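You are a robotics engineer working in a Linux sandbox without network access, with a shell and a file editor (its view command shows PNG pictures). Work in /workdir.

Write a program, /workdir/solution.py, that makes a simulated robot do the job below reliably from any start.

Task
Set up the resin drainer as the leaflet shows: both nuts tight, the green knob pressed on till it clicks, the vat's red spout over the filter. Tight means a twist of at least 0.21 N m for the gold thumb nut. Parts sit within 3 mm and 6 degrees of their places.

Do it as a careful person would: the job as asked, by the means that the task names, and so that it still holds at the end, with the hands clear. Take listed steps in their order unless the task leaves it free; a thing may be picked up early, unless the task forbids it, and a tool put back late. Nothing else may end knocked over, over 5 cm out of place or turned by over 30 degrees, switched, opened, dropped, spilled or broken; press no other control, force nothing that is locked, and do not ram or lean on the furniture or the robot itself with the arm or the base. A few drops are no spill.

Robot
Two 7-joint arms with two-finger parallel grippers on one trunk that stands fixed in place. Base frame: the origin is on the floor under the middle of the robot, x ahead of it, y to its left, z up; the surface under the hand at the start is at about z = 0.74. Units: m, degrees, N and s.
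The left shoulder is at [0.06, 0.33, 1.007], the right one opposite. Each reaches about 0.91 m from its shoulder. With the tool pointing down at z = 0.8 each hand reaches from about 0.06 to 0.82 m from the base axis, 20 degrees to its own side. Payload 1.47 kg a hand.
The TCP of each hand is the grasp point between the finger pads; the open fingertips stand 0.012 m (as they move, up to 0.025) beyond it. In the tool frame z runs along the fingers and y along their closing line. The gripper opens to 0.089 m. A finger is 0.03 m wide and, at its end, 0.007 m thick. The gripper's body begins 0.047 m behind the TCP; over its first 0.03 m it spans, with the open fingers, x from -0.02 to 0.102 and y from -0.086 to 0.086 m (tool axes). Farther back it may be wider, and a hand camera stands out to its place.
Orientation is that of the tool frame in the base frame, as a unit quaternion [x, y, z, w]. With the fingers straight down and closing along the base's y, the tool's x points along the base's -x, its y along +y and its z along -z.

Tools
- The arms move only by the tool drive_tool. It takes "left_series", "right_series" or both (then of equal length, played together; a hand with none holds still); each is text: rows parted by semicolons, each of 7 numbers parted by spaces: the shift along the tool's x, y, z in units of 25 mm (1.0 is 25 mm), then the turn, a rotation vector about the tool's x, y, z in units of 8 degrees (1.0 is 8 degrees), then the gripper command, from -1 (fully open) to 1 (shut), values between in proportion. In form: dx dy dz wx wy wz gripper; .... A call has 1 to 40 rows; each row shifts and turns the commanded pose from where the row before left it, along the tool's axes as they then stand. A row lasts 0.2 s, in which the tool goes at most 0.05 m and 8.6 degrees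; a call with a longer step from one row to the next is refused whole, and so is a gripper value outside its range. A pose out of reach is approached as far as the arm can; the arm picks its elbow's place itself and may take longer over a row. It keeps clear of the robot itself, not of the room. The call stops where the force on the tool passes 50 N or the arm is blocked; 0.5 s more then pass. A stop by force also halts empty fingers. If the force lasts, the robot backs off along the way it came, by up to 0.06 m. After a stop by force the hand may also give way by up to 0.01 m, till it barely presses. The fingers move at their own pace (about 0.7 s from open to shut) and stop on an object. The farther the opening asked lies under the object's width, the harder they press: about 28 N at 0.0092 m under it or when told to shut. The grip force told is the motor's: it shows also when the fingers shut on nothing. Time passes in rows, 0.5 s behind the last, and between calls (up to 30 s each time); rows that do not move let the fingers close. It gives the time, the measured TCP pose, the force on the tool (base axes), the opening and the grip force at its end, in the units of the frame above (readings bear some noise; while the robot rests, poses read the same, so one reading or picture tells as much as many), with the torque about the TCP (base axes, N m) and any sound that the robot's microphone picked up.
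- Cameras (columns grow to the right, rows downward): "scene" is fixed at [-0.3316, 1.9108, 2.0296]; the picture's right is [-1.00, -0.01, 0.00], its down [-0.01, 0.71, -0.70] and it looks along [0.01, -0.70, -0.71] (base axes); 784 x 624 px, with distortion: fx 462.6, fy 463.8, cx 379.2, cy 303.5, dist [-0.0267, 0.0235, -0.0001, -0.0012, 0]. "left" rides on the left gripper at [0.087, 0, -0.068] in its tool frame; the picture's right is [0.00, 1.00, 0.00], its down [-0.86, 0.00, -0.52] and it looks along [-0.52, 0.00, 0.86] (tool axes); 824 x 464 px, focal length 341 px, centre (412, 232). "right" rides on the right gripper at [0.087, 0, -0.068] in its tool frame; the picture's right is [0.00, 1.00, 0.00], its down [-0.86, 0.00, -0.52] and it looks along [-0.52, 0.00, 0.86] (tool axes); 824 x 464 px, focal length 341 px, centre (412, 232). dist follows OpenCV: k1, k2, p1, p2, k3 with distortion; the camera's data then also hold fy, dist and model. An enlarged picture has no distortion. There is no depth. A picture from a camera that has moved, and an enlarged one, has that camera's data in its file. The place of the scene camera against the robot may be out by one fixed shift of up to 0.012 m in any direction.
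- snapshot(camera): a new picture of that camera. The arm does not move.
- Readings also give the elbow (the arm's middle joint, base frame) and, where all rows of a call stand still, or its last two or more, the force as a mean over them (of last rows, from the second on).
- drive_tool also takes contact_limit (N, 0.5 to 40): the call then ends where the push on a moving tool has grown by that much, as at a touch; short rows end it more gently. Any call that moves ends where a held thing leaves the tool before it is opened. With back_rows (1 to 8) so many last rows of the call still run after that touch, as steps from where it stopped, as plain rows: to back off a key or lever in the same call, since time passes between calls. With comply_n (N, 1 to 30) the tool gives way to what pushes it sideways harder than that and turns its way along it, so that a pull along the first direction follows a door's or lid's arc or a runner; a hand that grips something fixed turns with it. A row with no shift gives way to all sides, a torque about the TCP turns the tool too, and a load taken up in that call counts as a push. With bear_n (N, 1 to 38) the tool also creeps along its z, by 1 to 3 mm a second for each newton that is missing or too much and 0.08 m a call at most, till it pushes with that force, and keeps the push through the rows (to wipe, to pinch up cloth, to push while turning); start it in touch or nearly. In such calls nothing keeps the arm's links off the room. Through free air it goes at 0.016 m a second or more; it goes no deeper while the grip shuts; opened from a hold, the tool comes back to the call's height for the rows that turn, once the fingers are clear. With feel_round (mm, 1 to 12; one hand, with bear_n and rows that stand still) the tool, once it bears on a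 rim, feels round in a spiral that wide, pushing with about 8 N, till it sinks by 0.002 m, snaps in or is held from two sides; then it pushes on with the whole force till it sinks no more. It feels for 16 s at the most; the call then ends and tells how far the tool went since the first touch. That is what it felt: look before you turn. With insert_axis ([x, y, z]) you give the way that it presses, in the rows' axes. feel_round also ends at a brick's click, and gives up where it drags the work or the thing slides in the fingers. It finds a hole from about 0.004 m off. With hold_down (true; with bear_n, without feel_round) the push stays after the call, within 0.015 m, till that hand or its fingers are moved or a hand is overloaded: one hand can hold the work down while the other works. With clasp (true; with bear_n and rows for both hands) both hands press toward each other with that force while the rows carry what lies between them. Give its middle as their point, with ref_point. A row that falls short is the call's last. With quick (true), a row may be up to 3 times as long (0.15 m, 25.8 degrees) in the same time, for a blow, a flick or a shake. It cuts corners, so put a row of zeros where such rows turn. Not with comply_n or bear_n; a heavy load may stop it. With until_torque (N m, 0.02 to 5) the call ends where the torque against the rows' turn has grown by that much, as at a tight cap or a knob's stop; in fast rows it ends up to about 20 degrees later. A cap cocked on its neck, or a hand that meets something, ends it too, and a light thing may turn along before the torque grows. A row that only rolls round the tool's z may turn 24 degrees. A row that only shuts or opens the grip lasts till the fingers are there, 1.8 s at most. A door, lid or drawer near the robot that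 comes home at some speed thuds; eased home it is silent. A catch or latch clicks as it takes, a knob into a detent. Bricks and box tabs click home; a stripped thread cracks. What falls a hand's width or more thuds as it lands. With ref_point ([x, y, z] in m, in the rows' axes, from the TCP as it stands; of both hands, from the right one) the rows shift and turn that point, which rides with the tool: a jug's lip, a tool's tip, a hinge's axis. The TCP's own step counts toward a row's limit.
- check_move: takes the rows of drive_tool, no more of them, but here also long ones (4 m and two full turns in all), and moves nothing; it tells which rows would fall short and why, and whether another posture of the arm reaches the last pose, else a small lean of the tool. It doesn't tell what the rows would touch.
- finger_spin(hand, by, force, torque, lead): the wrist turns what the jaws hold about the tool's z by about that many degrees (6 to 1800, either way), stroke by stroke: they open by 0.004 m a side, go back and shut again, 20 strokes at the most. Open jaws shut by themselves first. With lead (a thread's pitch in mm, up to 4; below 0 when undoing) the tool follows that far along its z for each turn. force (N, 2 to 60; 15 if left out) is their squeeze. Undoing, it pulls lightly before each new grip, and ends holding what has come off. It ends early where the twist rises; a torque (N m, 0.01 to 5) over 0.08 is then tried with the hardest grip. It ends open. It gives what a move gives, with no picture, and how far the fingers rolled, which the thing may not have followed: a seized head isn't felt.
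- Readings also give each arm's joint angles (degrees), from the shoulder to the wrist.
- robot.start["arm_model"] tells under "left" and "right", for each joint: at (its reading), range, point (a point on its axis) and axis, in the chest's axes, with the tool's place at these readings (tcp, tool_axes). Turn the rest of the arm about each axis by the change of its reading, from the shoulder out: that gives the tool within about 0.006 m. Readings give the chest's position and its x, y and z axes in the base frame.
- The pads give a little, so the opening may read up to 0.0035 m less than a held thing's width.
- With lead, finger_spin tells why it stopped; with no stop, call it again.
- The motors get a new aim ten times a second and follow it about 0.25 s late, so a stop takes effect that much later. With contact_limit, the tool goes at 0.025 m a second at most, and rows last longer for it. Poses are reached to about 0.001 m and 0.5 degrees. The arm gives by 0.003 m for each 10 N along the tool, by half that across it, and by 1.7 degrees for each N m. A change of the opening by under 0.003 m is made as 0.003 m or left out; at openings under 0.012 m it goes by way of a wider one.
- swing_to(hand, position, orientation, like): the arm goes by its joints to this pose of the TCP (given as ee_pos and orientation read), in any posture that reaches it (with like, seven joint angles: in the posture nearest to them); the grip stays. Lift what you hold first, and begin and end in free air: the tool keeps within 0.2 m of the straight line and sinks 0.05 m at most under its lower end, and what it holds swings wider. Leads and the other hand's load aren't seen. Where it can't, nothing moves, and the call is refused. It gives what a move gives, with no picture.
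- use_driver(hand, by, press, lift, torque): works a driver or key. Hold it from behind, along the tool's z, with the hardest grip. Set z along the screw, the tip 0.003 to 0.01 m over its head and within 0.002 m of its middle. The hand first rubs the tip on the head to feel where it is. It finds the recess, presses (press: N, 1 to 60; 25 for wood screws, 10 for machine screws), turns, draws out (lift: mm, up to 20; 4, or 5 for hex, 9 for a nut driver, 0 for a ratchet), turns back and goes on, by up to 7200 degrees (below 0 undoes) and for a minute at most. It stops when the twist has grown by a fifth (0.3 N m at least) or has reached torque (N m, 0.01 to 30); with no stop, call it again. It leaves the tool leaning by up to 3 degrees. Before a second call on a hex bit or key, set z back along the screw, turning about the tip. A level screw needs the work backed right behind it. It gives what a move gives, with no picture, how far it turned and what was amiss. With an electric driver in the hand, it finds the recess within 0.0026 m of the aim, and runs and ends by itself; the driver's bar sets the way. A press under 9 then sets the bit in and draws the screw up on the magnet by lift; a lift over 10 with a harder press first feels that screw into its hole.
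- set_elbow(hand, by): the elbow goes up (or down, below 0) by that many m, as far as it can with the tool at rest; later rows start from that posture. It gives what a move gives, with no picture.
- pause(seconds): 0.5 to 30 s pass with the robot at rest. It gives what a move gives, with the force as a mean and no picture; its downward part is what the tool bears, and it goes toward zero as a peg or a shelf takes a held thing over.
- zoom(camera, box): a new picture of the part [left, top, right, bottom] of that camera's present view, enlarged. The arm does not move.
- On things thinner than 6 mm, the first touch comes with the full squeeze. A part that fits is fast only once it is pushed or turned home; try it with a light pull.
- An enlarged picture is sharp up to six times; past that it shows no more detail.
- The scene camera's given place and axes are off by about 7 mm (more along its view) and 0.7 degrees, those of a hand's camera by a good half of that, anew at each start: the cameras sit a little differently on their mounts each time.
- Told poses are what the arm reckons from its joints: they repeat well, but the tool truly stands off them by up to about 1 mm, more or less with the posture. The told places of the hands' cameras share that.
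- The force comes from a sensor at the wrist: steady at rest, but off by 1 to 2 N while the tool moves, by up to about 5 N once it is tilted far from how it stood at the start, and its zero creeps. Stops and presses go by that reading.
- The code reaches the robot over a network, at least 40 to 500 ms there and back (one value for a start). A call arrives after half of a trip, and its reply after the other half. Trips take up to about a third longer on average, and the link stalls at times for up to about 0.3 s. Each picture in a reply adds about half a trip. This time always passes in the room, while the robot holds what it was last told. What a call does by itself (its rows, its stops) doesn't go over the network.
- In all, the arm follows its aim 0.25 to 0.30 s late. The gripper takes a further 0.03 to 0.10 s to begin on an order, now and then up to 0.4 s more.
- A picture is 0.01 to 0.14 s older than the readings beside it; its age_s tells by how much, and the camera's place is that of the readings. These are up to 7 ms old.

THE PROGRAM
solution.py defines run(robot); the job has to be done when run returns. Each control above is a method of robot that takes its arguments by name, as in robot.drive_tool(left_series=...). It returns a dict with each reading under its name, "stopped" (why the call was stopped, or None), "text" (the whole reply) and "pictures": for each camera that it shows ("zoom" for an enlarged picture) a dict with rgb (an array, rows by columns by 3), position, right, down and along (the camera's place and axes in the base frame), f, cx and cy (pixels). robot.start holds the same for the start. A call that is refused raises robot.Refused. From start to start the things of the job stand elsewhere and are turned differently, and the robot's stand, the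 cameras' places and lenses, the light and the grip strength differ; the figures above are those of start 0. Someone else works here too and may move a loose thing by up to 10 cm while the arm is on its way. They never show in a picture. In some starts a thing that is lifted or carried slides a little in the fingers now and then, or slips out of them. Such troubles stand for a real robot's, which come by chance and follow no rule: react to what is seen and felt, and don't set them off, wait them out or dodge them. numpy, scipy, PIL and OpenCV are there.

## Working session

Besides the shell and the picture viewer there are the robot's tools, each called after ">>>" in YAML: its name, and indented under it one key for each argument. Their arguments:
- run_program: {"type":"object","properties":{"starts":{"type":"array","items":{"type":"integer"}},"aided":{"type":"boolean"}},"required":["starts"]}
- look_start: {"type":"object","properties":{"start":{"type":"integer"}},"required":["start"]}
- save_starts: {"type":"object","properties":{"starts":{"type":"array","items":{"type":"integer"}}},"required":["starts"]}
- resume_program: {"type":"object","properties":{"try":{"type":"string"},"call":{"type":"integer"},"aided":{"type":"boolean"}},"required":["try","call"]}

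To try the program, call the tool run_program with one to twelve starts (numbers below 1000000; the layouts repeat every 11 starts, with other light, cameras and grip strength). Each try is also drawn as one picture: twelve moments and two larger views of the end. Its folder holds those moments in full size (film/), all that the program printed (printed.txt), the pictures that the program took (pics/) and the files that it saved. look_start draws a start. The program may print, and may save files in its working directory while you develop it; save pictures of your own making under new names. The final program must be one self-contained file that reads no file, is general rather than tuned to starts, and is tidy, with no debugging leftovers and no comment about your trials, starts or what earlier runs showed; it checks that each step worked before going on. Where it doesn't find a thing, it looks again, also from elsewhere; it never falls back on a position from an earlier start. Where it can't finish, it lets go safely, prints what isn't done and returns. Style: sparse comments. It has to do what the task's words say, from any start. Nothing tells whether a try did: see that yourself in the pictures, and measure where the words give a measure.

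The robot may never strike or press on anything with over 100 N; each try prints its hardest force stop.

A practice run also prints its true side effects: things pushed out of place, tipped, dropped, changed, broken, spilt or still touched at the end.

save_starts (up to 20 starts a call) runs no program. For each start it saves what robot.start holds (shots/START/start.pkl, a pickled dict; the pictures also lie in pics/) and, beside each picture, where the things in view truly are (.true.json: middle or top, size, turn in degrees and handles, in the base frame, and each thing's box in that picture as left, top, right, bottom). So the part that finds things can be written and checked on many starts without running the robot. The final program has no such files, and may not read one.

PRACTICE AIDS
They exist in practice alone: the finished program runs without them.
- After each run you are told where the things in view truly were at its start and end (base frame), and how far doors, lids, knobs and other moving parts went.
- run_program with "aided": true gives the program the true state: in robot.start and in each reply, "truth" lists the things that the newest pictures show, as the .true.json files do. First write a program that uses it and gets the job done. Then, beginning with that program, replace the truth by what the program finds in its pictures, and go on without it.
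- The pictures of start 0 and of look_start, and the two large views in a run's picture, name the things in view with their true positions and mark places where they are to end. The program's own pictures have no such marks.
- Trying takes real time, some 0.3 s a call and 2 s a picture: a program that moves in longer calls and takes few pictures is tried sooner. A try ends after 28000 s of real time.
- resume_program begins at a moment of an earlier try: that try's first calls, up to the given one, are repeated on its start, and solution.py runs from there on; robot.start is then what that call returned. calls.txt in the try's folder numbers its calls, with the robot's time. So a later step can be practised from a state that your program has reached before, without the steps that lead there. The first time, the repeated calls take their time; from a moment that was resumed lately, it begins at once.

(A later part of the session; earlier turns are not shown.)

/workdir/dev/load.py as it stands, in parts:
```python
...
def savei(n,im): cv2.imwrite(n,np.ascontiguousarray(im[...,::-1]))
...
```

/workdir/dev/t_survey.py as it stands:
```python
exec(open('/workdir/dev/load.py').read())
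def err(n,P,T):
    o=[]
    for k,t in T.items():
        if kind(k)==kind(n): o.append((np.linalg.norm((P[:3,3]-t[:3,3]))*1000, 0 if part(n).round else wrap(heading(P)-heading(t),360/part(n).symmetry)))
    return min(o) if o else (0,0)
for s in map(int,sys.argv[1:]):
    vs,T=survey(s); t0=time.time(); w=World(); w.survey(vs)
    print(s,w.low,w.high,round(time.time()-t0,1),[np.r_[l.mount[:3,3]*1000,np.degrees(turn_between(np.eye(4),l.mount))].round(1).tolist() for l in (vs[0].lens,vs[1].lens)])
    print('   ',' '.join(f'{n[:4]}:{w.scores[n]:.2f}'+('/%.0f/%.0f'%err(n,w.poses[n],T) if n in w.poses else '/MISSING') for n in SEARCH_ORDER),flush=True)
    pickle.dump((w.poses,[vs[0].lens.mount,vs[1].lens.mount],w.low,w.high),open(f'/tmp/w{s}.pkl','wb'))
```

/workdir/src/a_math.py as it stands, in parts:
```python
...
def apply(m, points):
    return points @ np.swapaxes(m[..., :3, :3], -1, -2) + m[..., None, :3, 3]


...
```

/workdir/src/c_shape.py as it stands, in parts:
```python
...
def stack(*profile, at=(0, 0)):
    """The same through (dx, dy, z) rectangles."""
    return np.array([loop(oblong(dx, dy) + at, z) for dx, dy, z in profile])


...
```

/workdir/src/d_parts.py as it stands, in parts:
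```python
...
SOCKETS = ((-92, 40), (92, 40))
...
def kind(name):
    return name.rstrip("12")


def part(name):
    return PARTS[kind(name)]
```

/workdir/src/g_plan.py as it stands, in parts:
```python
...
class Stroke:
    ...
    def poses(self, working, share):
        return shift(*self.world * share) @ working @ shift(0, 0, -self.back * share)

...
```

```bash
cd /workdir && cat dev/exp0.py dev/truth.py dev/mont.py; ls runs; ls runs/009_start0 | head -80; cat shots/0/pics/000_scene.true.json | head -c 1500
```

```text
import pickle,time
from PIL import Image
np.set_printoptions(precision=2,suppress=True,linewidth=200)
LOG=open('log.txt','a')
def log(*a): print(*a,file=LOG,flush=True)
def keep(name,v):
    Image.fromarray(v.rgb).save(name+'.png')
    pickle.dump(dict(rgb=v.rgb,told=v.told,f=v.f,centre=v.centre,hand=v.hand,tool=v.tool,opening=v.opening,mount=v.mount.copy()),open(name+'.pkl','wb'))
def seats(B):
    c=B@mm(0,40,176)
    return {'scraper':B@mm(*SLOT,14),'cap':B@mm(*PEG,14),'spindle':B@mm(*SPINDLE_RING,14),'bottle':B@mm(*BOTTLE_RING,14),'funnel':B@mm(*BOTTLE_RING,96),'roll':B@mm(*SPINDLE_RING,30),
    'knob':B@mm(*SPINDLE_RING,142),'filter':B@mm(*BOTTLE_RING,124),'post1':B@mm(*SOCKETS[0],14),'post2':B@mm(*SOCKETS[1],14),'cradle':c,'nut1':c@mm(-92,0,7.3),'nut2':c@mm(92,0,7.3),'vat':c@RAMP@mm(0,70,0)}
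DEPTH=dict(scraper=28,cap=10,spindle=16,bottle=12,funnel=18,roll=127,knob=13,filter=27,post=22,cradle=22,nut=14,vat=25)
class Lab:
    def __init__(s,robot):
        s.rig=Rig(robot)
        for h in HANDS: s.rig.mount[h][:]=MOUNT0[h]
        P={}
        for k,v in POSE0.items():
            n=k[:-1]+(str(int(k[-1])+1) if k[:-1] in('post','nut') else '')
            P[n]=v.copy()
        P['leaflet']=shift(0.9,-0.37,0.74)@rot_z(-90)
        s.P=P; s.room=[box(820,1500,700,740,(620,0)),box(100,2000,0,2000,(1065,0)),box(2000,100,0,2000,(600,-710))]
        s.S=seats(P['base']); s.load={h:None for h in HANDS}
    def pl(s,h,**more): return Planner(s.rig,h,s.room,{**s.P,**more})
    def travel(s,h,q):
        r=s.pl(h).route(q,s.rig.opening(h),s.load[h])
        for x in r:
            t=s.rig.state['clock']; q0=s.rig.joints(h); s.rig.swing(h,x); log('  swing',h,np.abs(x-q0).max().round(),round(s.rig.state['clock']-t,1),np.abs(s.rig.joints(h)-x).max().round(1))
    def park(s,h):
        sg=1 if h=='left' else -1
        w=s.pl(h).way((shift(0.36,sg*0.36,1.12)@hand_down(-sg*30))[None],Stroke(),Stroke()); s.travel(h,w.joints)
    def pick(s,h,n,gi=0,lift=0.05):
        p=part(n); g=p.grips[gi]; turns=rot_z(np.arange(p.symmetry)*360/p.symmetry); op=min(g.width+0.016,WIDEST)
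        w=s.pl(h).way(s.P[n]@turns@g.pose,Stroke(back=0.07,opening=op),Stroke((0,0,lift),opening=g.width,load=load_balls(n,inverse(g.pose))),n,['block'] if kind(n) in('post','scraper') else [])
        s.travel(h,w.joints); s.rig.jaws(h,op); keep(n+'_pre',s.rig.snapshot(h))
        s.rig.drive(h,w.pose@shift(0,0,-0.002),contact_limit=10); s.say(h,'near',w.pose)
        s.rig.drive(h,w.pose); s.say(h,'at',w.pose)
        s.rig.jaws(h,max(0,g.width-0.015)); s.say(h,'shut',w.pose)
        s.inhand=inverse(s.rig.tool(h))@s.P[n]@turns[w.index]; s.g=g
        s.rig.drive(h,shift(0,0,lift)@s.rig.tool(h),speed=0.06); s.say(h,'lifted',w.pose)
        del s.P[n]; s.load[h]=load_balls(n,s.inhand); keep(n+'_held',s.rig.snapshot(h))
    def over(s,h,n,above=0.008):
        p=part(n); turns=rot_z(np.arange(p.symmetry)*360/p.symmetry); g=s.g
        w=s.pl(h,**{n:s.S[n]}).way(s.S[n]@turns@inverse(s.inhand),Stroke((0,0,DEPTH[kind(n)]/1000+0.015),opening=g.width,load=s.load[h]),Stroke(back=0.06,opening=min(g.width+0.01,WIDEST)),n,list(s.P))
        s.travel(h,w.joints); s.rig.drive(h,shift(0,0,DEPTH[kind(n)]/1000+above)@w.pose); s.say(h,'over',w.pose); keep(n+'_over',s.rig.snapshot(h))
        s.w=w; return w.pose
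    def leave(s,h,n):
        s.rig.jaws(h,s.g.width+0.01); s.say(h,'opened',s.w.pose); s.rig.drive(h,s.rig.tool(h)@shift(0,0,-0.06)); s.load[h]=None; s.P[n]=s.S[n]; keep(n+'_done',s.rig.snapshot(h))
    def say(s,h,tag,ref):
        r=s.rig; t=r.tool(h); txt=[l for l in r.state['text'].split('\n') if not l.startswith(('left_','right_','chest','clock','left j','right j','stopped in'))]
        log(tag,'t',r.state['clock'],'d',(t[:3,3]-ref[:3,3])*1000,'a',round(np.degrees(np.linalg.norm(turn_between(t,ref))),2),'F',r.force(h),'M',r.state[h+'_moment'],'w',r.opening(h),r.state[h+'_grasp_force'],(r.state['stopped'] or '')[:90],'|',' '.join(txt)[:330])
    def close(s,h,tag,pt,half=0.04):
        v=s.rig.snapshot(h); keep(tag,v); uv,z=v.project(np.array(pt)[None]); k=max(69,half*1.78*v.f/z[0]); u=np.clip(uv[0],[k,k*.563],[824-k,464-k*.563])
        keep(tag+'_z',s.rig.zoom(h,[u[0]-k,u[1]-k*.563,u[0]+k,u[1]+k*.563]))
    def choose(s,n):
        p=part(n); turns=rot_z(np.arange(p.symmetry)*360/p.symmetry); best=(np.inf,)
        for h in HANDS:
            a=s.pl(h); b=s.pl(h,**{n:s.S[n]})
            for i,g in enumerate(p.grips):
                if g.cost>best[0]: continue
                ld=load_balls(n,inverse(g.pose))
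                w=a.way(s.P[n]@turns@g.pose,Stroke(back=0.07,opening=min(g.width+0.016,WIDEST)),Stroke((0,0,0.05),opening=g.width,load=ld),n,['block'] if kind(n) in('post','scraper') else [],travel=0)
                v=w and b.way(s.S[n]@turns@g.pose,Stroke((0,0,DEPTH[kind(n)]/1000+0.015),opening=g.width,load=ld),Stroke(back=0.06,opening=min(g.width+0.01,WIDEST)),n,list(s.P),travel=0)
                if v and w.cost+v.cost+g.cost<best[0]: best=(w.cost+v.cost+g.cost,h,i)
        log('choose',n,best); return best[1:]
import json,pickle
NAMES={'drainer base':'base','square post':'post','small brown bottle':'bottle','blue funnel':'funnel','pink filter':'filter','yellow cradle':'cradle','small black vat':'vat','orange scraper':'scraper','red bottle top':'cap','wooden spindle':'spindle','short paper roll':'roll','gold thumb nut':'nut','green knob':'knob','wooden parts block':'block','leaflet':'leaflet'}
def tpose(t):
    k=NAMES[t['name']]; c=t['centre']
    if k=='funnel' and t['tilt']>30: return shift(c[0],c[1],0.74)@rot_z(FUNYAW.get(t['yaw'],0))@PARTS[k].rests[1]
    T=shift(c[0],c[1],t['foot_top_z'][0])@rot_z(t['yaw'])
    if k=='cradle': T=T@mm(0,14.6)
    if k=='vat': T=T@mm(0,6.5)
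    return T
FUNYAW={162.0:65,34.0:25}
def truth(s):
    out={}
    for ss in (s%11,s%11+11):
        for c in ['scene','left','right']:
            try: L=json.load(open(f'/workdir/shots/{ss}/pics/000_{c}.true.json'))['things']
            except FileNotFoundError: continue
            for t in L: out[(t['name'],tuple(t['centre']))]=t
    res={}
    for t in out.values():
        k=NAMES[t['name']]
        if k in('post','nut'): k+='2' if k+'1' in res else '1'
        res[k]=tpose(t)
    return res
import sys
from PIL import Image, ImageDraw
def mont(files,out,cols=3,w=550,crop=None):
    ims=[]
    for f in files:
        im=Image.open(f).convert('RGB')
        if crop: im=im.crop(crop)
        im=im.resize((w,int(im.size[1]*w/im.size[0])),Image.LANCZOS)
        ImageDraw.Draw(im).text((3,3),f.split('/')[-1][:-4],fill=(255,255,0)); ims.append(im)
    h=max(i.size[1] for i in ims)
    m=Image.new('RGB',(w*cols,h*((len(ims)+cols-1)//cols)))
    for i,im in enumerate(ims): m.paste(im,(w*(i%cols),h*(i//cols)))
    m.save(out)
if __name__=='__main__':
    crop=None; a=sys.argv[1:]
    if a[0]=='sq': crop=(180,0,644,464); a=a[1:]
    mont(a[2:],'/tmp/m.png',int(a[0]),int(a[1]),crop)
002_start0
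003_start0
004_start0
005_start0
006_start0
007_start0
008_start0
009_start0
010_start0
011_start0
011_start1
011_start10
011_start2
011_start3
011_start4
011_start5
011_start6
011_start7
011_start8
011_start9
bottle_done.pkl
bottle_done.png
bottle_done_z.pkl
bottle_done_z.png
bottle_held.pkl
bottle_held.png
bottle_held_z.pkl
bottle_held_z.png
bottle_over.pkl
bottle_over.png
bottle_pre.pkl
bottle_pre.png
bottle_rim.pkl
bottle_rim.png
bottle_rim_z.pkl
bottle_rim_z.png
bottle_touch.pkl
bottle_touch.png
bottle_touch_z.pkl
bottle_touch_z.png
calls.txt
cap_done.pkl
cap_done.png
cap_done_z.pkl
cap_done_z.png
cap_held.pkl
cap_held.png
cap_held_z.pkl
cap_held_z.png
cap_over.pkl
cap_over.png
cap_pre.pkl
cap_pre.png
cap_rim.pkl
cap_rim.png
cap_rim_z.pkl
cap_rim_z.png
cap_touch.pkl
cap_touch.png
cap_touch_z.pkl
cap_touch_z.png
cradle_done.pkl
cradle_done.png
cradle_done_z.pkl
cradle_done_z.png
cradle_held.pkl
cradle_held.png
cradle_held_z.pkl
cradle_held_z.png
cradle_over.pkl
cradle_over.png
cradle_pre.pkl
cradle_pre.png
cradle_rim.pkl
cradle_rim.png
cradle_rim_z.pkl
cradle_rim_z.png
cradle_touch.pkl
cradle_touch.png
cradle_touch_z.pkl
cradle_touch_z.png
film
film.png
filter_done.pkl
filter_done.png
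filter_done_z.pkl
filter_done_z.png
filter_held.pkl
filter_held.png
filter_held_z.pkl
filter_held_z.png
filter_over.pkl
filter_over.png
filter_pre.pkl
filter_pre.png
filter_rim.pkl
filter_rim.png
filter_rim_z.pkl
filter_rim_z.png
filter_touch.pkl
{"time_s": 0.0, "things": [{"name": "drainer base", "centre": [0.581, -0.031, 0.761], "size": [0.28, 0.16, 0.042], "yaw": -170.0, "tilt": 0, "foot_top_z": [0.74, 0.782], "box": [168, 188, 230, 214]}, {"name": "square post", "centre": [0.686, 0.344, 0.837], "size": [0.02, 0.02, 0.183], "yaw": -85.0, "tilt": 0, "foot_top_z": [0.746, 0.929], "box": [135, 215, 153, 247]}, {"name": "square post", "centre": [0.692, 0.279, 0.837], "size": [0.02, 0.02, 0.183], "yaw": -85.0, "tilt": 0, "foot_top_z": [0.746, 0.929], "box": [140, 206, 157, 238]}, {"name": "small brown bottle", "centre": [0.667, 0.438, 0.79], "size": [0.054, 0.054, 0.1], "yaw": 94.0, "tilt": 0, "foot_top_z": [0.74, 0.84], "box": [137, 244, 156, 269]}, {"name": "blue funnel", "centre": [0.833, 0.351, 0.767], "size": [0.06, 0.06, 0.055], "yaw": -92.0, "tilt": 0, "foot_top_z": [0.74, 0.795], "box": [106, 238, 122, 253]}, {"name": "pink filter", "centre": [0.45, 0.399, 0.759], "size": [0.06, 0.06, 0.038], "yaw": -104.0, "tilt": 0, "foot_top_z": [0.74, 0.778], "box": [193, 248, 208, 261]}, {"name": "yellow cradle", "centre": [0.48, -0.299, 0.769], "size": [0.214, 0.119, 0.059], "yaw": 39.0, "tilt": 0, "foot_top_z": [0.74, 0.799], "box": [214, 162, 254, 184]}, {"name": "small black vat", "centre": [0.694, -0.259, 0.754], "size": [0.092, 0.153, 0.028], "yaw": 3.0, "tilt": 0, "foot_top_z": [0.74, 0.768], "box": [177, 168, 203, 186]}, {"name": "orange scraper", "centre": [0.628, 0.15, 0.808], "size": [0.013, 0.05, 0.124], "yaw": 
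```

View /workdir/start0/pics/000_scene.png

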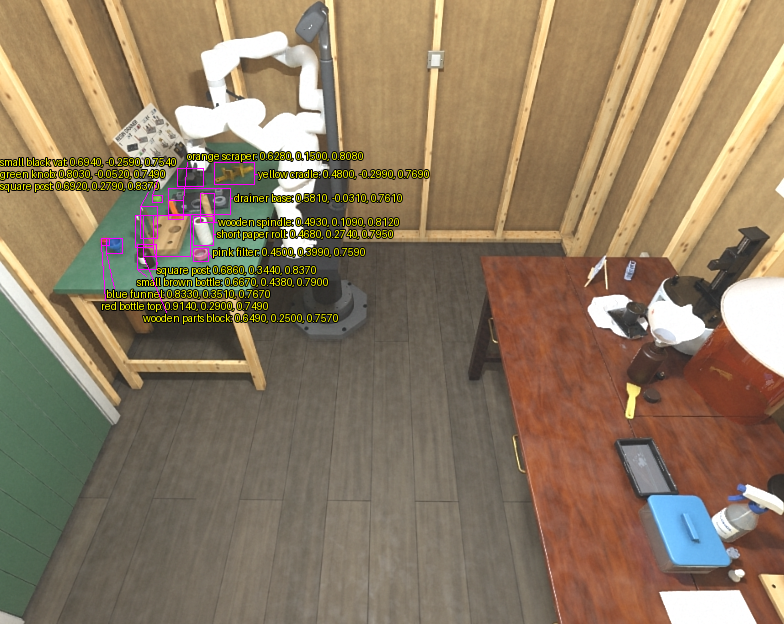

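```bash
cd /workdir && export OMP_NUM_THREADS=1 && (python3 dev/t_survey.py 0 1 2 3 4 5 > /tmp/a.txt 2>&1 & python3 dev/t_survey.py 6 7 8 9 10 > /tmp/b.txt 2>&1; wait); cat /tmp/a.txt /tmp/b.txt
cat > dev/plan_view.py <<'E'
def plan_view(poses,size=420,title=''):
    im=np.full((size*9//12,size,3),235,'u1'); k=size/1.2
    def px(p): return np.stack([(0.6-p[...,1])*k,(1.05-p[...,0])*k],-1)
    C=dict(base=(120,120,120),block=(200,160,110),scraper=(255,128,0),cap=(255,0,0),spindle=(160,110,60),bottle=(60,30,10),funnel=(0,0,255),roll=(255,255,255),knob=(80,220,0),filter=(255,100,255),post=(110,70,30),cradle=(230,210,0),nut=(200,140,0),vat=(0,0,0),leaflet=(190,190,255))
    for n,p in sorted(poses.items(),key=lambda e:apply(e[1],part(e[0]).mesh.points)[:,2].max()):
        for t in px(apply(p,part(n).mesh.triangles.reshape(-1,3))).reshape(-1,3,2): cv2.fillConvexPoly(im,t.round().astype('i4'),C[kind(n)])
        if kind(n)=='base':
            for s in SOCKETS: cv2.circle(im,tuple(px(apply(p,np.array([[*s,0]])/1000))[0].astype(int).tolist()),4,(60,60,60),-1)
    for y in(.33,-.33): cv2.circle(im,tuple(px(np.array([.06,y])).astype(int).tolist()),int(.7*k),(150,150,150),1)
    cv2.putText(im,title,(4,16),0,.6,(0,0,0),1); return im
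E
python3 - <<'E'
exec(open('/workdir/dev/load.py').read()); exec(open('/workdir/dev/plan_view.py').read())
ims=[plan_view(pickle.load(open(f'/tmp/w{s}.pkl','rb'))[0],title=str(s)) for s in range(11)]; ims.append(ims[0]*0)
savei('/tmp/m.png',np.vstack([np.hstack(ims[i:i+4]) for i in (0,4,8)]))
E
```

```text
0 [ 0.215 -0.65 ] [1.005 0.895] 15.7 [[2.9, -4.4, -4.7, 0.4, 0.1, -0.1], [-3.6, -4.7, -6.2, -0.3, 0.4, -0.4]]
    leaf:1.01/5/-0 crad:1.09/2/0 base:1.02/2/0 bloc:1.11/2/0 vat:0.98/2/-0 post:1.04/3/2 post:1.03/1/-0 scra:1.08/3/-0 funn:0.96/3/0 knob:1.02/2/0 cap:1.11/3/0 filt:1.05/2/0 spin:1.08/1/0 roll:1.14/1/0 bott:0.89/2/0 nut1:1.06/2/0 nut2:1.05/1/0
1 [ 0.205 -0.7  ] [1.005 0.535] 17.2 [[1.4, -0.2, 5.1, 0.0, -0.1, 0.2], [0.7, 0.7, -1.7, -0.1, -0.3, 0.6]]
    leaf:0.94/0/0 crad:1.09/2/-0 base:1.00/3/0 bloc:0.83/1/0 vat:0.83/27/-179 post:1.00/1/-1 post:0.89/7/3 scra:0.99/6/1 funn:1.04/8/0 knob:0.86/1/0 cap:1.14/1/0 filt:0.85/5/0 spin:0.82/5/0 roll:1.01/4/0 bott:0.81/4/0 nut1:1.01/4/0 nut2:0.99/4/0
2 [ 0.205 -0.6  ] [1.    0.895] 16.1 [[2.3, -2.3, 0.7, 0.1, -0.3, 0.1], [-3.7, 0.2, 4.2, 0.4, -0.1, -0.1]]
    leaf:0.86/3/-0 crad:1.00/2/-0 base:0.96/1/-0 bloc:1.06/2/0 vat:0.81/27/180 post:1.08/1/-0 post:1.06/3/-1 scra:1.04/4/-0 funn:0.94/3/0 knob:1.06/3/0 cap:1.19/1/0 filt:0.92/2/0 spin:1.05/2/0 roll:1.15/0/0 bott:0.99/4/0 nut1:0.94/2/0 nut2:0.83/2/0
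3 [ 0.21  -0.655] [1.005 0.895] 15.3 [[-1.1, -1.2, -5.3, -0.1, -0.0, 0.4], [1.0, -1.6, 2.2, 0.1, 0.1, -0.1]]
    leaf:0.99/4/-0 crad:1.05/0/1 base:1.04/1/-0 bloc:1.13/1/0 vat:0.93/0/-0 post:1.04/1/0 post:1.00/0/-1 scra:1.09/4/-1 funn:0.89/1/0 knob:0.89/1/0 cap:1.12/1/0 filt:1.08/0/0 spin:1.09/1/0 roll:1.15/0/0 bott:0.97/1/0 nut1:1.05/1/0 nut2:1.04/2/0
4 [ 0.21  -0.555] [1.005 0.895] 15.4 [[-1.1, -0.6, -2.1, 0.1, 0.0, 0.2], [0.8, -0.6, -3.3, -0.4, 0.1, 0.1]]
    leaf:0.80/5/-1 crad:1.00/1/-0 base:1.03/0/-0 bloc:1.15/1/0 vat:0.95/0/-0 post:1.11/0/1 post:1.03/1/1 scra:1.09/3/1 funn:0.97/1/0 knob:1.11/0/0 cap:1.12/0/0 filt:1.04/1/0 spin:1.03/1/0 roll:1.19/1/0 bott:0.93/1/0 nut1:1.03/0/0 nut2:1.00/0/0
5 [ 0.205 -0.555] [1.005 0.685] 15.3 [[2.1, -2.4, 5.2, -0.2, -0.2, -0.1], [0.2, 1.2, 9.6, -0.5, -0.1, -0.1]]
    leaf:1.14/3/-0 crad:1.06/1/1 base:1.05/1/0 bloc:1.12/1/-0 vat:1.04/0/-0 post:1.14/1/2 post:1.10/1/2 scra:1.05/2/1 funn:0.92/0/0 knob:1.07/1/0 cap:1.11/1/0 filt:1.10/1/0 spin:1.13/1/0 roll:1.20/1/0 bott:1.03/1/0 nut1:1.03/1/0 nut2:0.96/1/0
6 [ 0.205 -0.55 ] [1.005 0.895] 15.7 [[-1.2, -2.3, -0.8, 0.1, 0.0, -0.1], [0.7, -2.1, 7.9, 0.4, -0.1, 0.0]]
    leaf:1.06/5/-0 crad:1.03/1/-0 base:1.02/2/0 bloc:1.14/1/0 vat:0.98/2/0 post:1.13/2/1 post:1.02/1/0 scra:1.09/4/-0 funn:1.09/1/0 knob:1.03/1/0 cap:1.10/3/0 filt:1.05/2/0 spin:1.09/1/0 roll:1.18/2/0 bott:0.97/2/0 nut1:1.07/2/0 nut2:1.00/2/0
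7 [ 0.21 -0.65] [1.005 0.585] 15.8 [[-0.4, -2.0, 7.9, 0.2, 0.1, -0.1], [0.9, -2.9, -5.4, -0.1, -0.7, -0.2]]
    leaf:0.93/3/-0 crad:1.10/0/-0 base:1.06/0/-1 bloc:1.15/0/0 vat:1.01/1/0 post:1.07/1/0 post:0.99/1/1 scra:1.11/4/-2 funn:1.06/11/0 knob:1.00/1/0 cap:1.10/1/0 filt:1.06/1/0 spin:1.03/2/0 roll:1.13/0/0 bott:0.77/2/0 nut1:1.04/1/0 nut2:1.01/1/0
8 [ 0.21  -0.755] [1.005 0.485] 14.9 [[-0.9, 0.5, 3.1, -0.0, -0.1, 0.1], [0.5, -2.4, -0.8, -0.5, 0.0, 0.3]]
    leaf:0.61/11/-1 crad:1.04/1/-1 base:1.04/1/0 bloc:1.13/0/0 vat:0.96/1/-0 post:1.04/1/-0 post:1.01/2/0 scra:1.10/3/1 funn:0.99/1/0 knob:1.03/0/0 cap:1.12/1/0 filt:1.07/0/0 spin:1.05/0/0 roll:1.13/1/0 bott:0.95/0/0 nut1:1.04/1/0 nut2:1.04/1/0
9 [ 0.205 -0.695] [1.005 0.605] 16.1 [[3.8, 2.4, 8.8, -0.2, 0.4, -0.5], [-1.7, -2.7, 3.8, 0.3, -0.3, -0.1]]
    leaf:1.06/4/-0 crad:1.07/1/-0 base:0.86/1/-0 bloc:1.15/1/-0 vat:0.88/0/-1 post:1.03/1/0 post:1.04/2/2 scra:1.13/2/-0 funn:0.96/1/0 knob:0.98/2/0 cap:0.96/2/0 filt:1.01/1/0 spin:0.90/3/0 roll:1.18/1/0 bott:0.76/3/0 nut1:1.01/1/0 nut2:0.74/0/0
10 [ 0.21  -0.555] [1.005 0.69 ] 16.0 [[3.1, -1.1, -4.4, 0.3, 0.4, -0.5], [-2.1, -1.8, -2.4, -0.2, 0.1, 0.2]]
    leaf:1.01/4/-0 crad:1.05/1/-1 base:1.03/1/-0 bloc:1.14/1/-0 vat:0.91/0/-0 post:1.08/1/1 post:1.00/1/3 scra:1.07/2/-0 funn:1.00/0/0 knob:1.00/0/0 cap:1.13/1/0 filt:1.09/0/0 spin:1.09/1/0 roll:1.18/0/0 bott:0.97/0/0 nut1:0.98/1/0 nut2:0.96/1/0
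```

View /tmp/m.png

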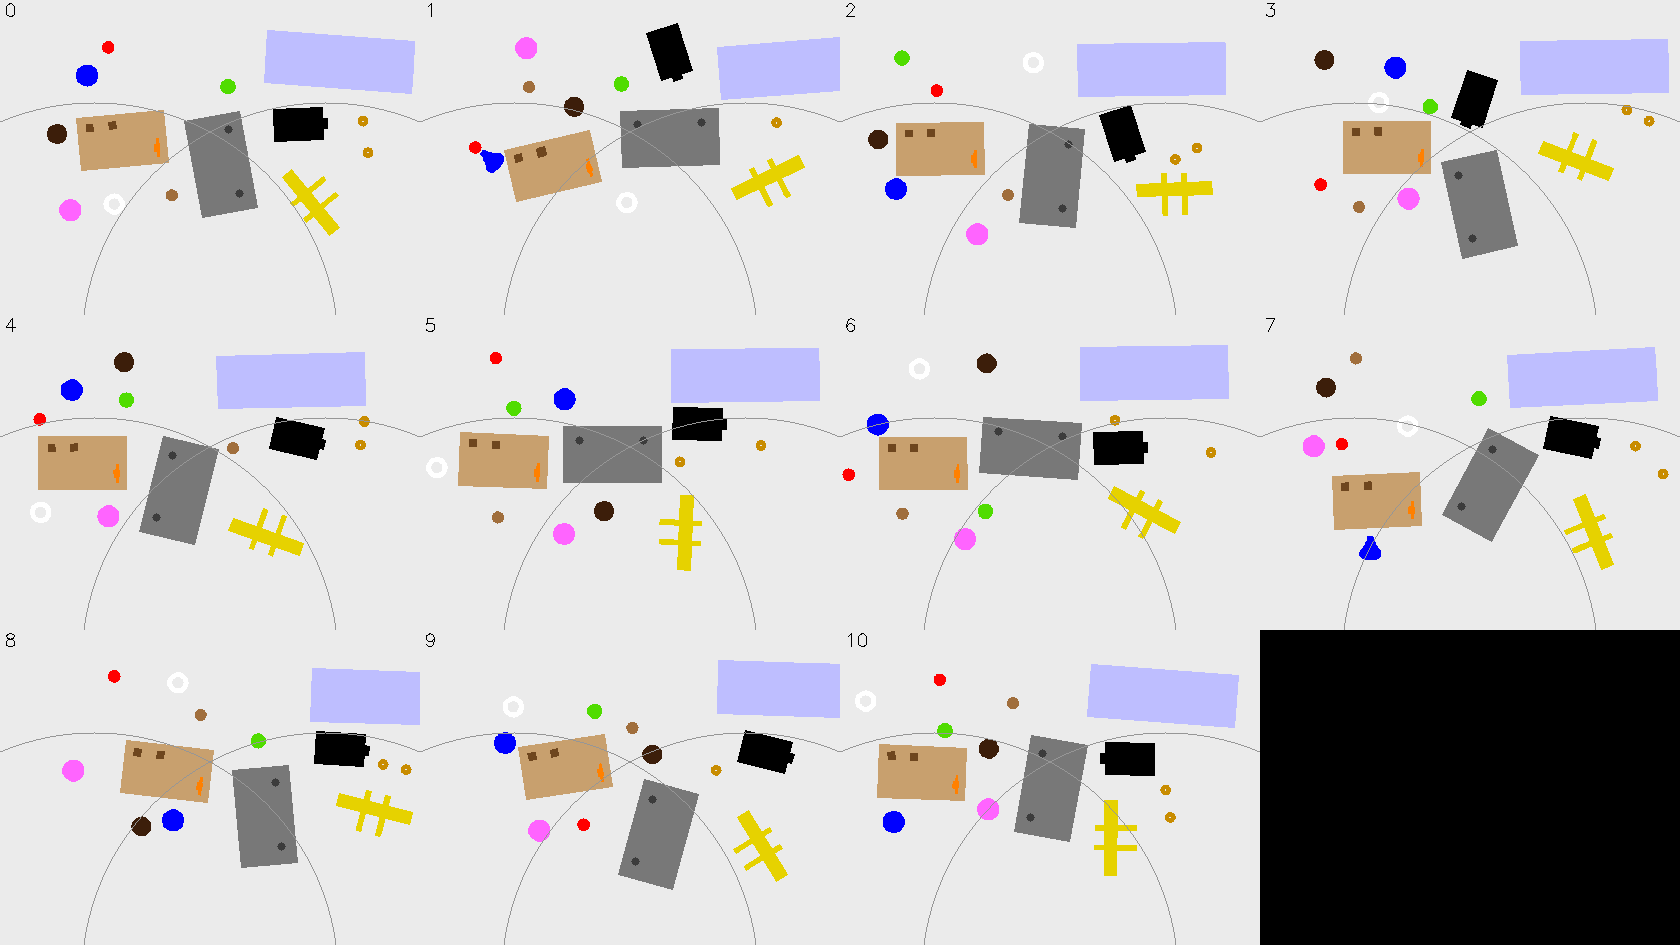

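```bash
cd /workdir && mkdir -p bak && cp -r src bak/src_0700 && grep -n -i "nut\|snap\|click" runs/009_start0/log.txt | cut -c1-260 | head -60; grep -n "" runs/009_start0/calls.txt | sed -n '1,3p' | cut -c1-300; ls runs/009_start0 | grep -v "pkl\|png"; grep -h "torque" runs/0*/log.txt | cut -c1-420 | head -5
```

```text
170:===== nut2
171:choose nut2 (np.float64(0.30623989379887745), 'right', 0)
1:1 6.5 s swing_to
2:2 8.7 s swing_to
3:3 10.4 s drive_tool
calls.txt
film
log.txt
pics
printed.txt
solution.py
spin t 299.0 d [-0.8  -0.58  2.7 ] a 166.18 F [-0.3 -0.3  0.8] M [0.04, -0.02, -0.01] w 0.0416 0.0 the twist at the wrist rose to the torque asked for | fingers rolled: 10.0 strokes: 2 stopped: the twist at the wrist rose to the torque asked for
 turn 330 j7 96.9 t 523.5 d [-0.37  0.65 -1.4 ] a 151.48 F [-0.8 -0.9  1.3] M [0.16, -0.15, -0.02] w 0.0272 27.9 stopped in row 15 (right hand): the torque grew by the amount asked; the commanded pose is | 
 tight j7 122.9 t 532.7 d [-0.27  0.45 -1.5 ] a 177.81 F [-0.6 -0.8  0.2] M [0.13, -0.09, 0.02] w 0.0272 28.5 stopped in row 4 (right hand): the torque grew by the amount asked; the commanded pose is  | 
```

```bash
cd /workdir && python3 dev/mont.py 3 560 runs/009_start0/{cradle_over,nut1_over,nut1_done,vat_over,vat_done,scraper_over}.png
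```

```text
Traceback (most recent call last):
  File "/workdir/dev/mont.py", line 17, in <module>
    mont(a[2:],'/tmp/m.png',int(a[0]),int(a[1]),crop)
    ~~~~^^^^^^^^^^^^^^^^^^^^^^^^^^^^^^^^^^^^^^^^^^^^^
  File "/workdir/dev/mont.py", line 6, in mont
    im=Image.open(f).convert('RGB')
       ~~~~~~~~~~^^^
FileNotFoundError: [Errno 2] No such file or directory: 'runs/009_start0/nut1_over.png'
```

View /tmp/m.png

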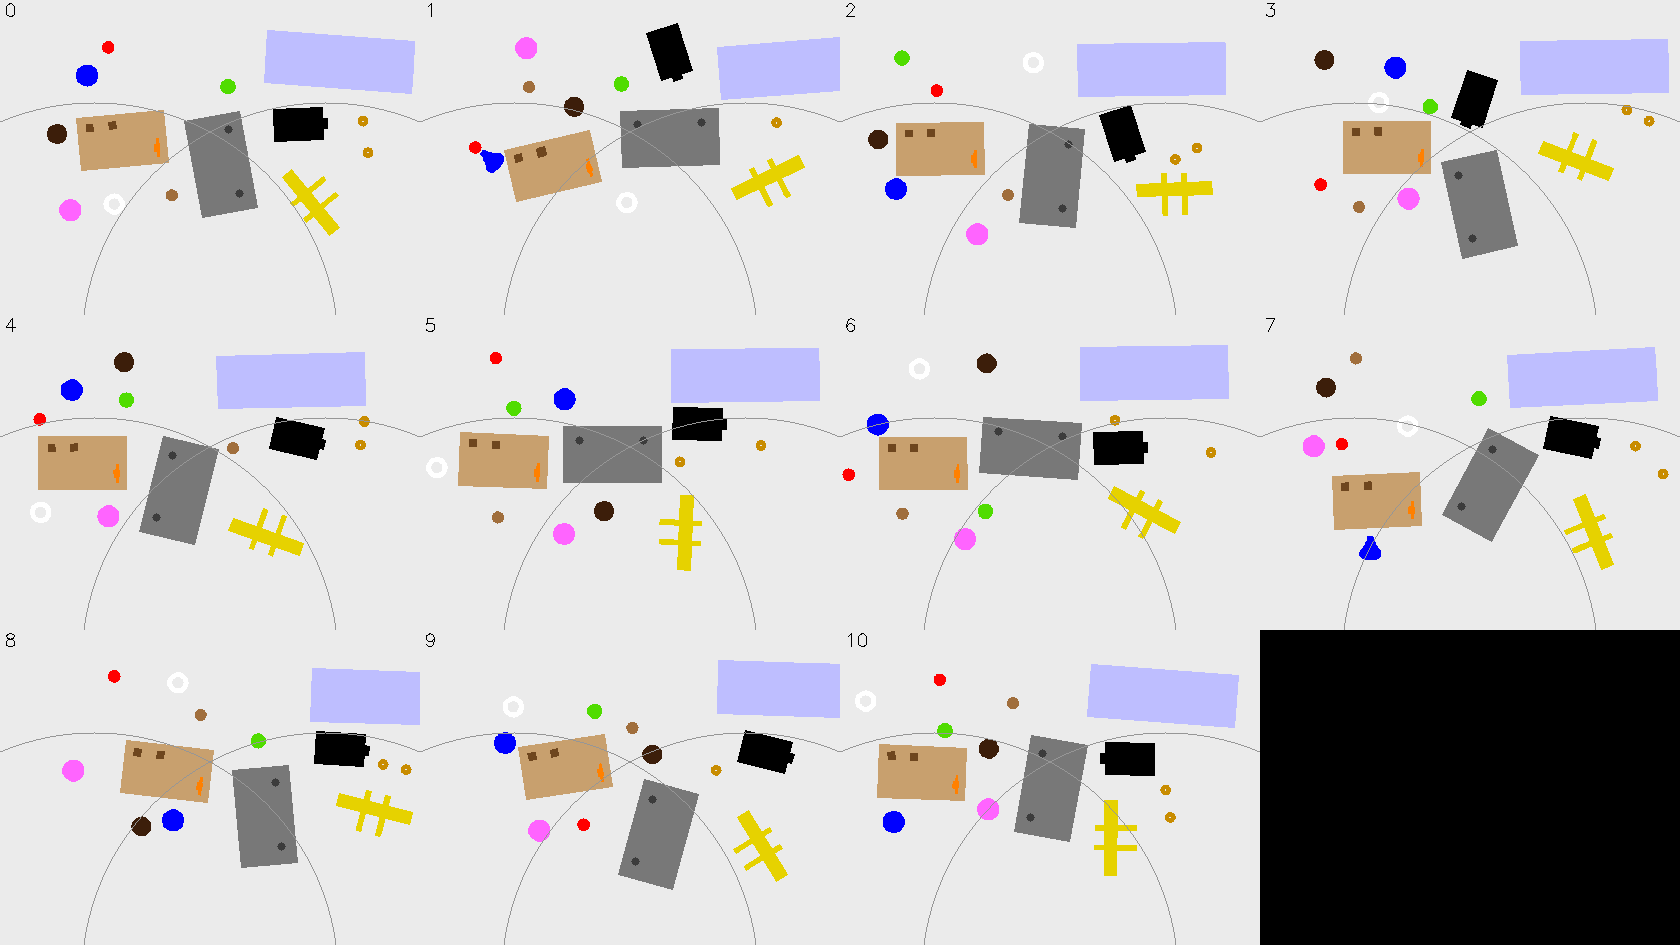

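```bash
cd /workdir && sed -n '170,235p' runs/009_start0/log.txt | cut -c1-230; ls runs/009_start0/*.png | xargs -n1 basename | grep -i "nut\|vat\|scr" | tr '\n' ' '; python3 dev/mont.py 3 520 runs/009_start0/{cradle_over,nut2_over,nut2_done,scraper_over,cap_over,knob_over}.png
```

```text
===== nut2
choose nut2 (np.float64(0.30623989379887745), 'right', 0)
  swing right 7.0 3.7 0.2
  swing right 31.0 1.8 2.5
near t 433.8 d [0.35 0.11 2.6 ] a 0.48 F [-0.7 -0.5  0.8] M [0.09, -0.08, -0.01] w 0.0432 0.2  | 
at t 434.9 d [-0.26  0.31 -0.6 ] a 0.27 F [-0.8 -0.6  0.6] M [0.1, -0.1, -0.01] w 0.0432 0.0  | 
shut t 436.4 d [-0.26  0.21 -0.3 ] a 0.5 F [-0.7 -0.6  1. ] M [0.1, -0.09, -0.01] w 0.0272 27.5  | 
lifted t 438.2 d [-1.06  0.41 49.7 ] a 0.45 F [-0.8 -0.6 -0.2] M [0.1, -0.09, -0.01] w 0.0272 27.4  | 
  swing right 31.0 4.2 2.9
  swing right 12.0 2.1 2.8
over t 445.6 d [-0.87 -0.25 22.  ] a 0.14 F [-0.7 -0.6  0.3] M [0.1, -0.09, -0.01] w 0.0272 27.9  | 
start t 447.4 d [ 0.83  0.15 17.8 ] a 0.55 F [-0.5 -0.6  0.4] M [0.1, -0.05, 0.0] w 0.0272 28.1  | 
 touch t 450.9 d [0.23 0.05 8.  ] a 0.08 F [-0.6 -0.5  1. ] M [0.13, -0.08, 0.0] w 0.0272 28.2 stopped in row 5 (right hand): the force on the tool changed by as much as was asked; the  | 
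 turn 219 j7 163.9 t 455.9 d [-0.07 -0.25  7.2 ] a 141.37 F [-0.8 -0.6  0.4] M [0.08, 0.03, 0.0] w 0.0272 28.0  | 
 back t 462.5 d [0.43 0.05 6.9 ] a 111.32 F [-0.6 -0.7  0.9] M [0.1, -0.08, 0.0] w 0.0272 27.7  | 
 turn 329 j7 163.1 t 466.8 d [0.13 0.15 5.5 ] a 142.14 F [-0.3 -0.5  0.5] M [0.1, 0.01, 0.01] w 0.0272 27.8  | 
 back t 473.4 d [-0.07 -0.25  5.4 ] a 112.13 F [-0.3 -0.4  1. ] M [0.09, -0.03, 0.0] w 0.0272 27.5  | 
 turn 330 j7 163.6 t 478.1 d [0.33 0.15 4.3 ] a 141.52 F [-1.4 -0.8  3.2] M [0.14, 0.06, 0.03] w 0.0272 28.2  | 
 back t 485.1 d [0.23 0.15 3.4 ] a 111.66 F [-0.7 -0.8  0.8] M [0.12, -0.1, 0.01] w 0.0272 27.6  | 
 turn 330 j7 163.2 t 489.4 d [0.13 0.25 2.3 ] a 141.77 F [-0.4 -0.7  2.6] M [0.16, -0.07, 0.01] w 0.0272 27.8  | 
 back t 496.7 d [-0.07 -0.05  1.5 ] a 111.55 F [-0.7 -0.8  0.6] M [0.12, -0.09, 0.01] w 0.0272 27.3  | 
 turn 330 j7 163.1 t 501.0 d [0.03 0.45 0.4 ] a 142.03 F [-0.7 -1.3  2.6] M [0.14, -0.11, 0.01] w 0.0272 28.0  | 
 back t 507.4 d [ 0.03  0.55 -0.3 ] a 112.13 F [-0.5 -1.   0.8] M [0.15, -0.07, 0.02] w 0.0272 27.5  | 
 turn 330 j7 163.2 t 511.7 d [-0.17  0.55 -1.3 ] a 141.88 F [-0.8 -1.5  2.8] M [0.16, -0.09, 0.03] w 0.0272 28.4  | 
 back t 518.3 d [ 0.23  0.55 -1.4 ] a 112.13 F [-0.9 -0.6  1.9] M [0.17, -0.1, 0.02] w 0.0272 28.4  | 
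 turn 330 j7 96.9 t 523.5 d [-0.37  0.65 -1.4 ] a 151.48 F [-0.8 -0.9  1.3] M [0.16, -0.15, -0.02] w 0.0272 27.9 stopped in row 15 (right hand): the torque grew by the amount asked; the commanded pose is | 
 tight j7 104.2 t 526.0 d [-0.47  0.65 -1.5 ] a 158.79 F [-0.8 -0.8  0.1] M [0.12, -0.11, 0.01] w 0.0272 27.6  | 
 tight j7 112.3 t 528.5 d [-0.37  0.55 -1.5 ] a 167.03 F [-0.7 -0.8  0.2] M [0.11, -0.08, 0.02] w 0.0272 27.5  | 
 tight j7 120.2 t 531.0 d [-0.27  0.45 -1.5 ] a 175.06 F [-0.7 -0.8  0.3] M [0.13, -0.1, 0.05] w 0.0272 27.8  | 
 tight j7 122.9 t 532.7 d [-0.27  0.45 -1.5 ] a 177.81 F [-0.6 -0.8  0.2] M [0.13, -0.09, 0.02] w 0.0272 28.5 stopped in row 4 (right hand): the torque grew by the amount asked; the commanded pose is  | 
opened t 534.0 d [-0.27  0.45 -1.6 ] a 177.81 F [-0.9 -0.7  0.2] M [0.11, -0.11, 0.0] w 0.0372 0.0  | 
===== vat
choose vat (np.float64(1.0484868086838934), 'right', 3)
  swing right 82.0 6.0 1.6
  swing right 32.0 1.8 0.2
near t 548.8 d [-0.17  0.42  2.48] a 0.19 F [-0.7 -0.9  0.3] M [0.14, -0.08, 0.01] w 0.028 0.0  | 
at t 549.9 d [ 0.53  0.52 -0.92] a 0.42 F [-0.8 -0.7  0.6] M [0.11, -0.11, 0.0] w 0.028 0.1  | 
shut t 551.1 d [ 0.63  0.52 -0.72] a 0.33 F [-0.9 -0.8  0.8] M [0.13, -0.01, 0.04] w 0.012 28.1  | 
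lifted t 553.0 d [-0.07  0.32 49.88] a 0.45 F [-0.7 -0.7 -1.8] M [0.25, -0.08, 0.0] w 0.012 27.8  | 
  swing right 15.0 3.2 0.1
  swing right 91.0 2.8 0.5
  swing right 67.0 2.4 3.0
over t 562.5 d [-0.02  0.37 33.19] a 0.5 F [-2.5 -1.  -1.8] M [0.12, -0.31, 0.19] w 0.012 28.0  | 
start t 564.3 d [ 0.08  0.27 26.89] a 0.44 F [-2.5 -1.2 -1.9] M [0.12, -0.33, 0.19] w 0.012 27.9  | 
 touch t 568.5 d [ 0.08 -0.83  0.59] a 0.21 F [-2.8 -0.6 -1.4] M [0.16, -0.33, 0.2] w 0.012 28.4 stopped in row 8 (right hand): the force on the tool changed by as much as was asked; the  | 
opened t 571.3 d [ 0.18 -0.83  0.89] a 0.24 F [-2.7 -1.   0. ] M [0.2, -0.33, 0.21] w 0.0216 0.1  | 
nut2_done.png nut2_done_z.png nut2_held.png nut2_held_z.png nut2_over.png nut2_pre.png nut2_rim.png nut2_rim_z.png nut2_touch.png nut2_touch_z.png scraper_done.png scraper_done_z.png scraper_held.png scraper_held_z.png scraper_over.png scraper_pre.png scraper_rim.png scraper_rim_z.png scraper_touch.png scraper_touch_z.png vat_done.png vat_done_z.png vat_held.png vat_held_z.png vat_over.png vat_pre.png vat_rim.png vat_rim_z.png vat_touch.png vat_touch_z.png 
```

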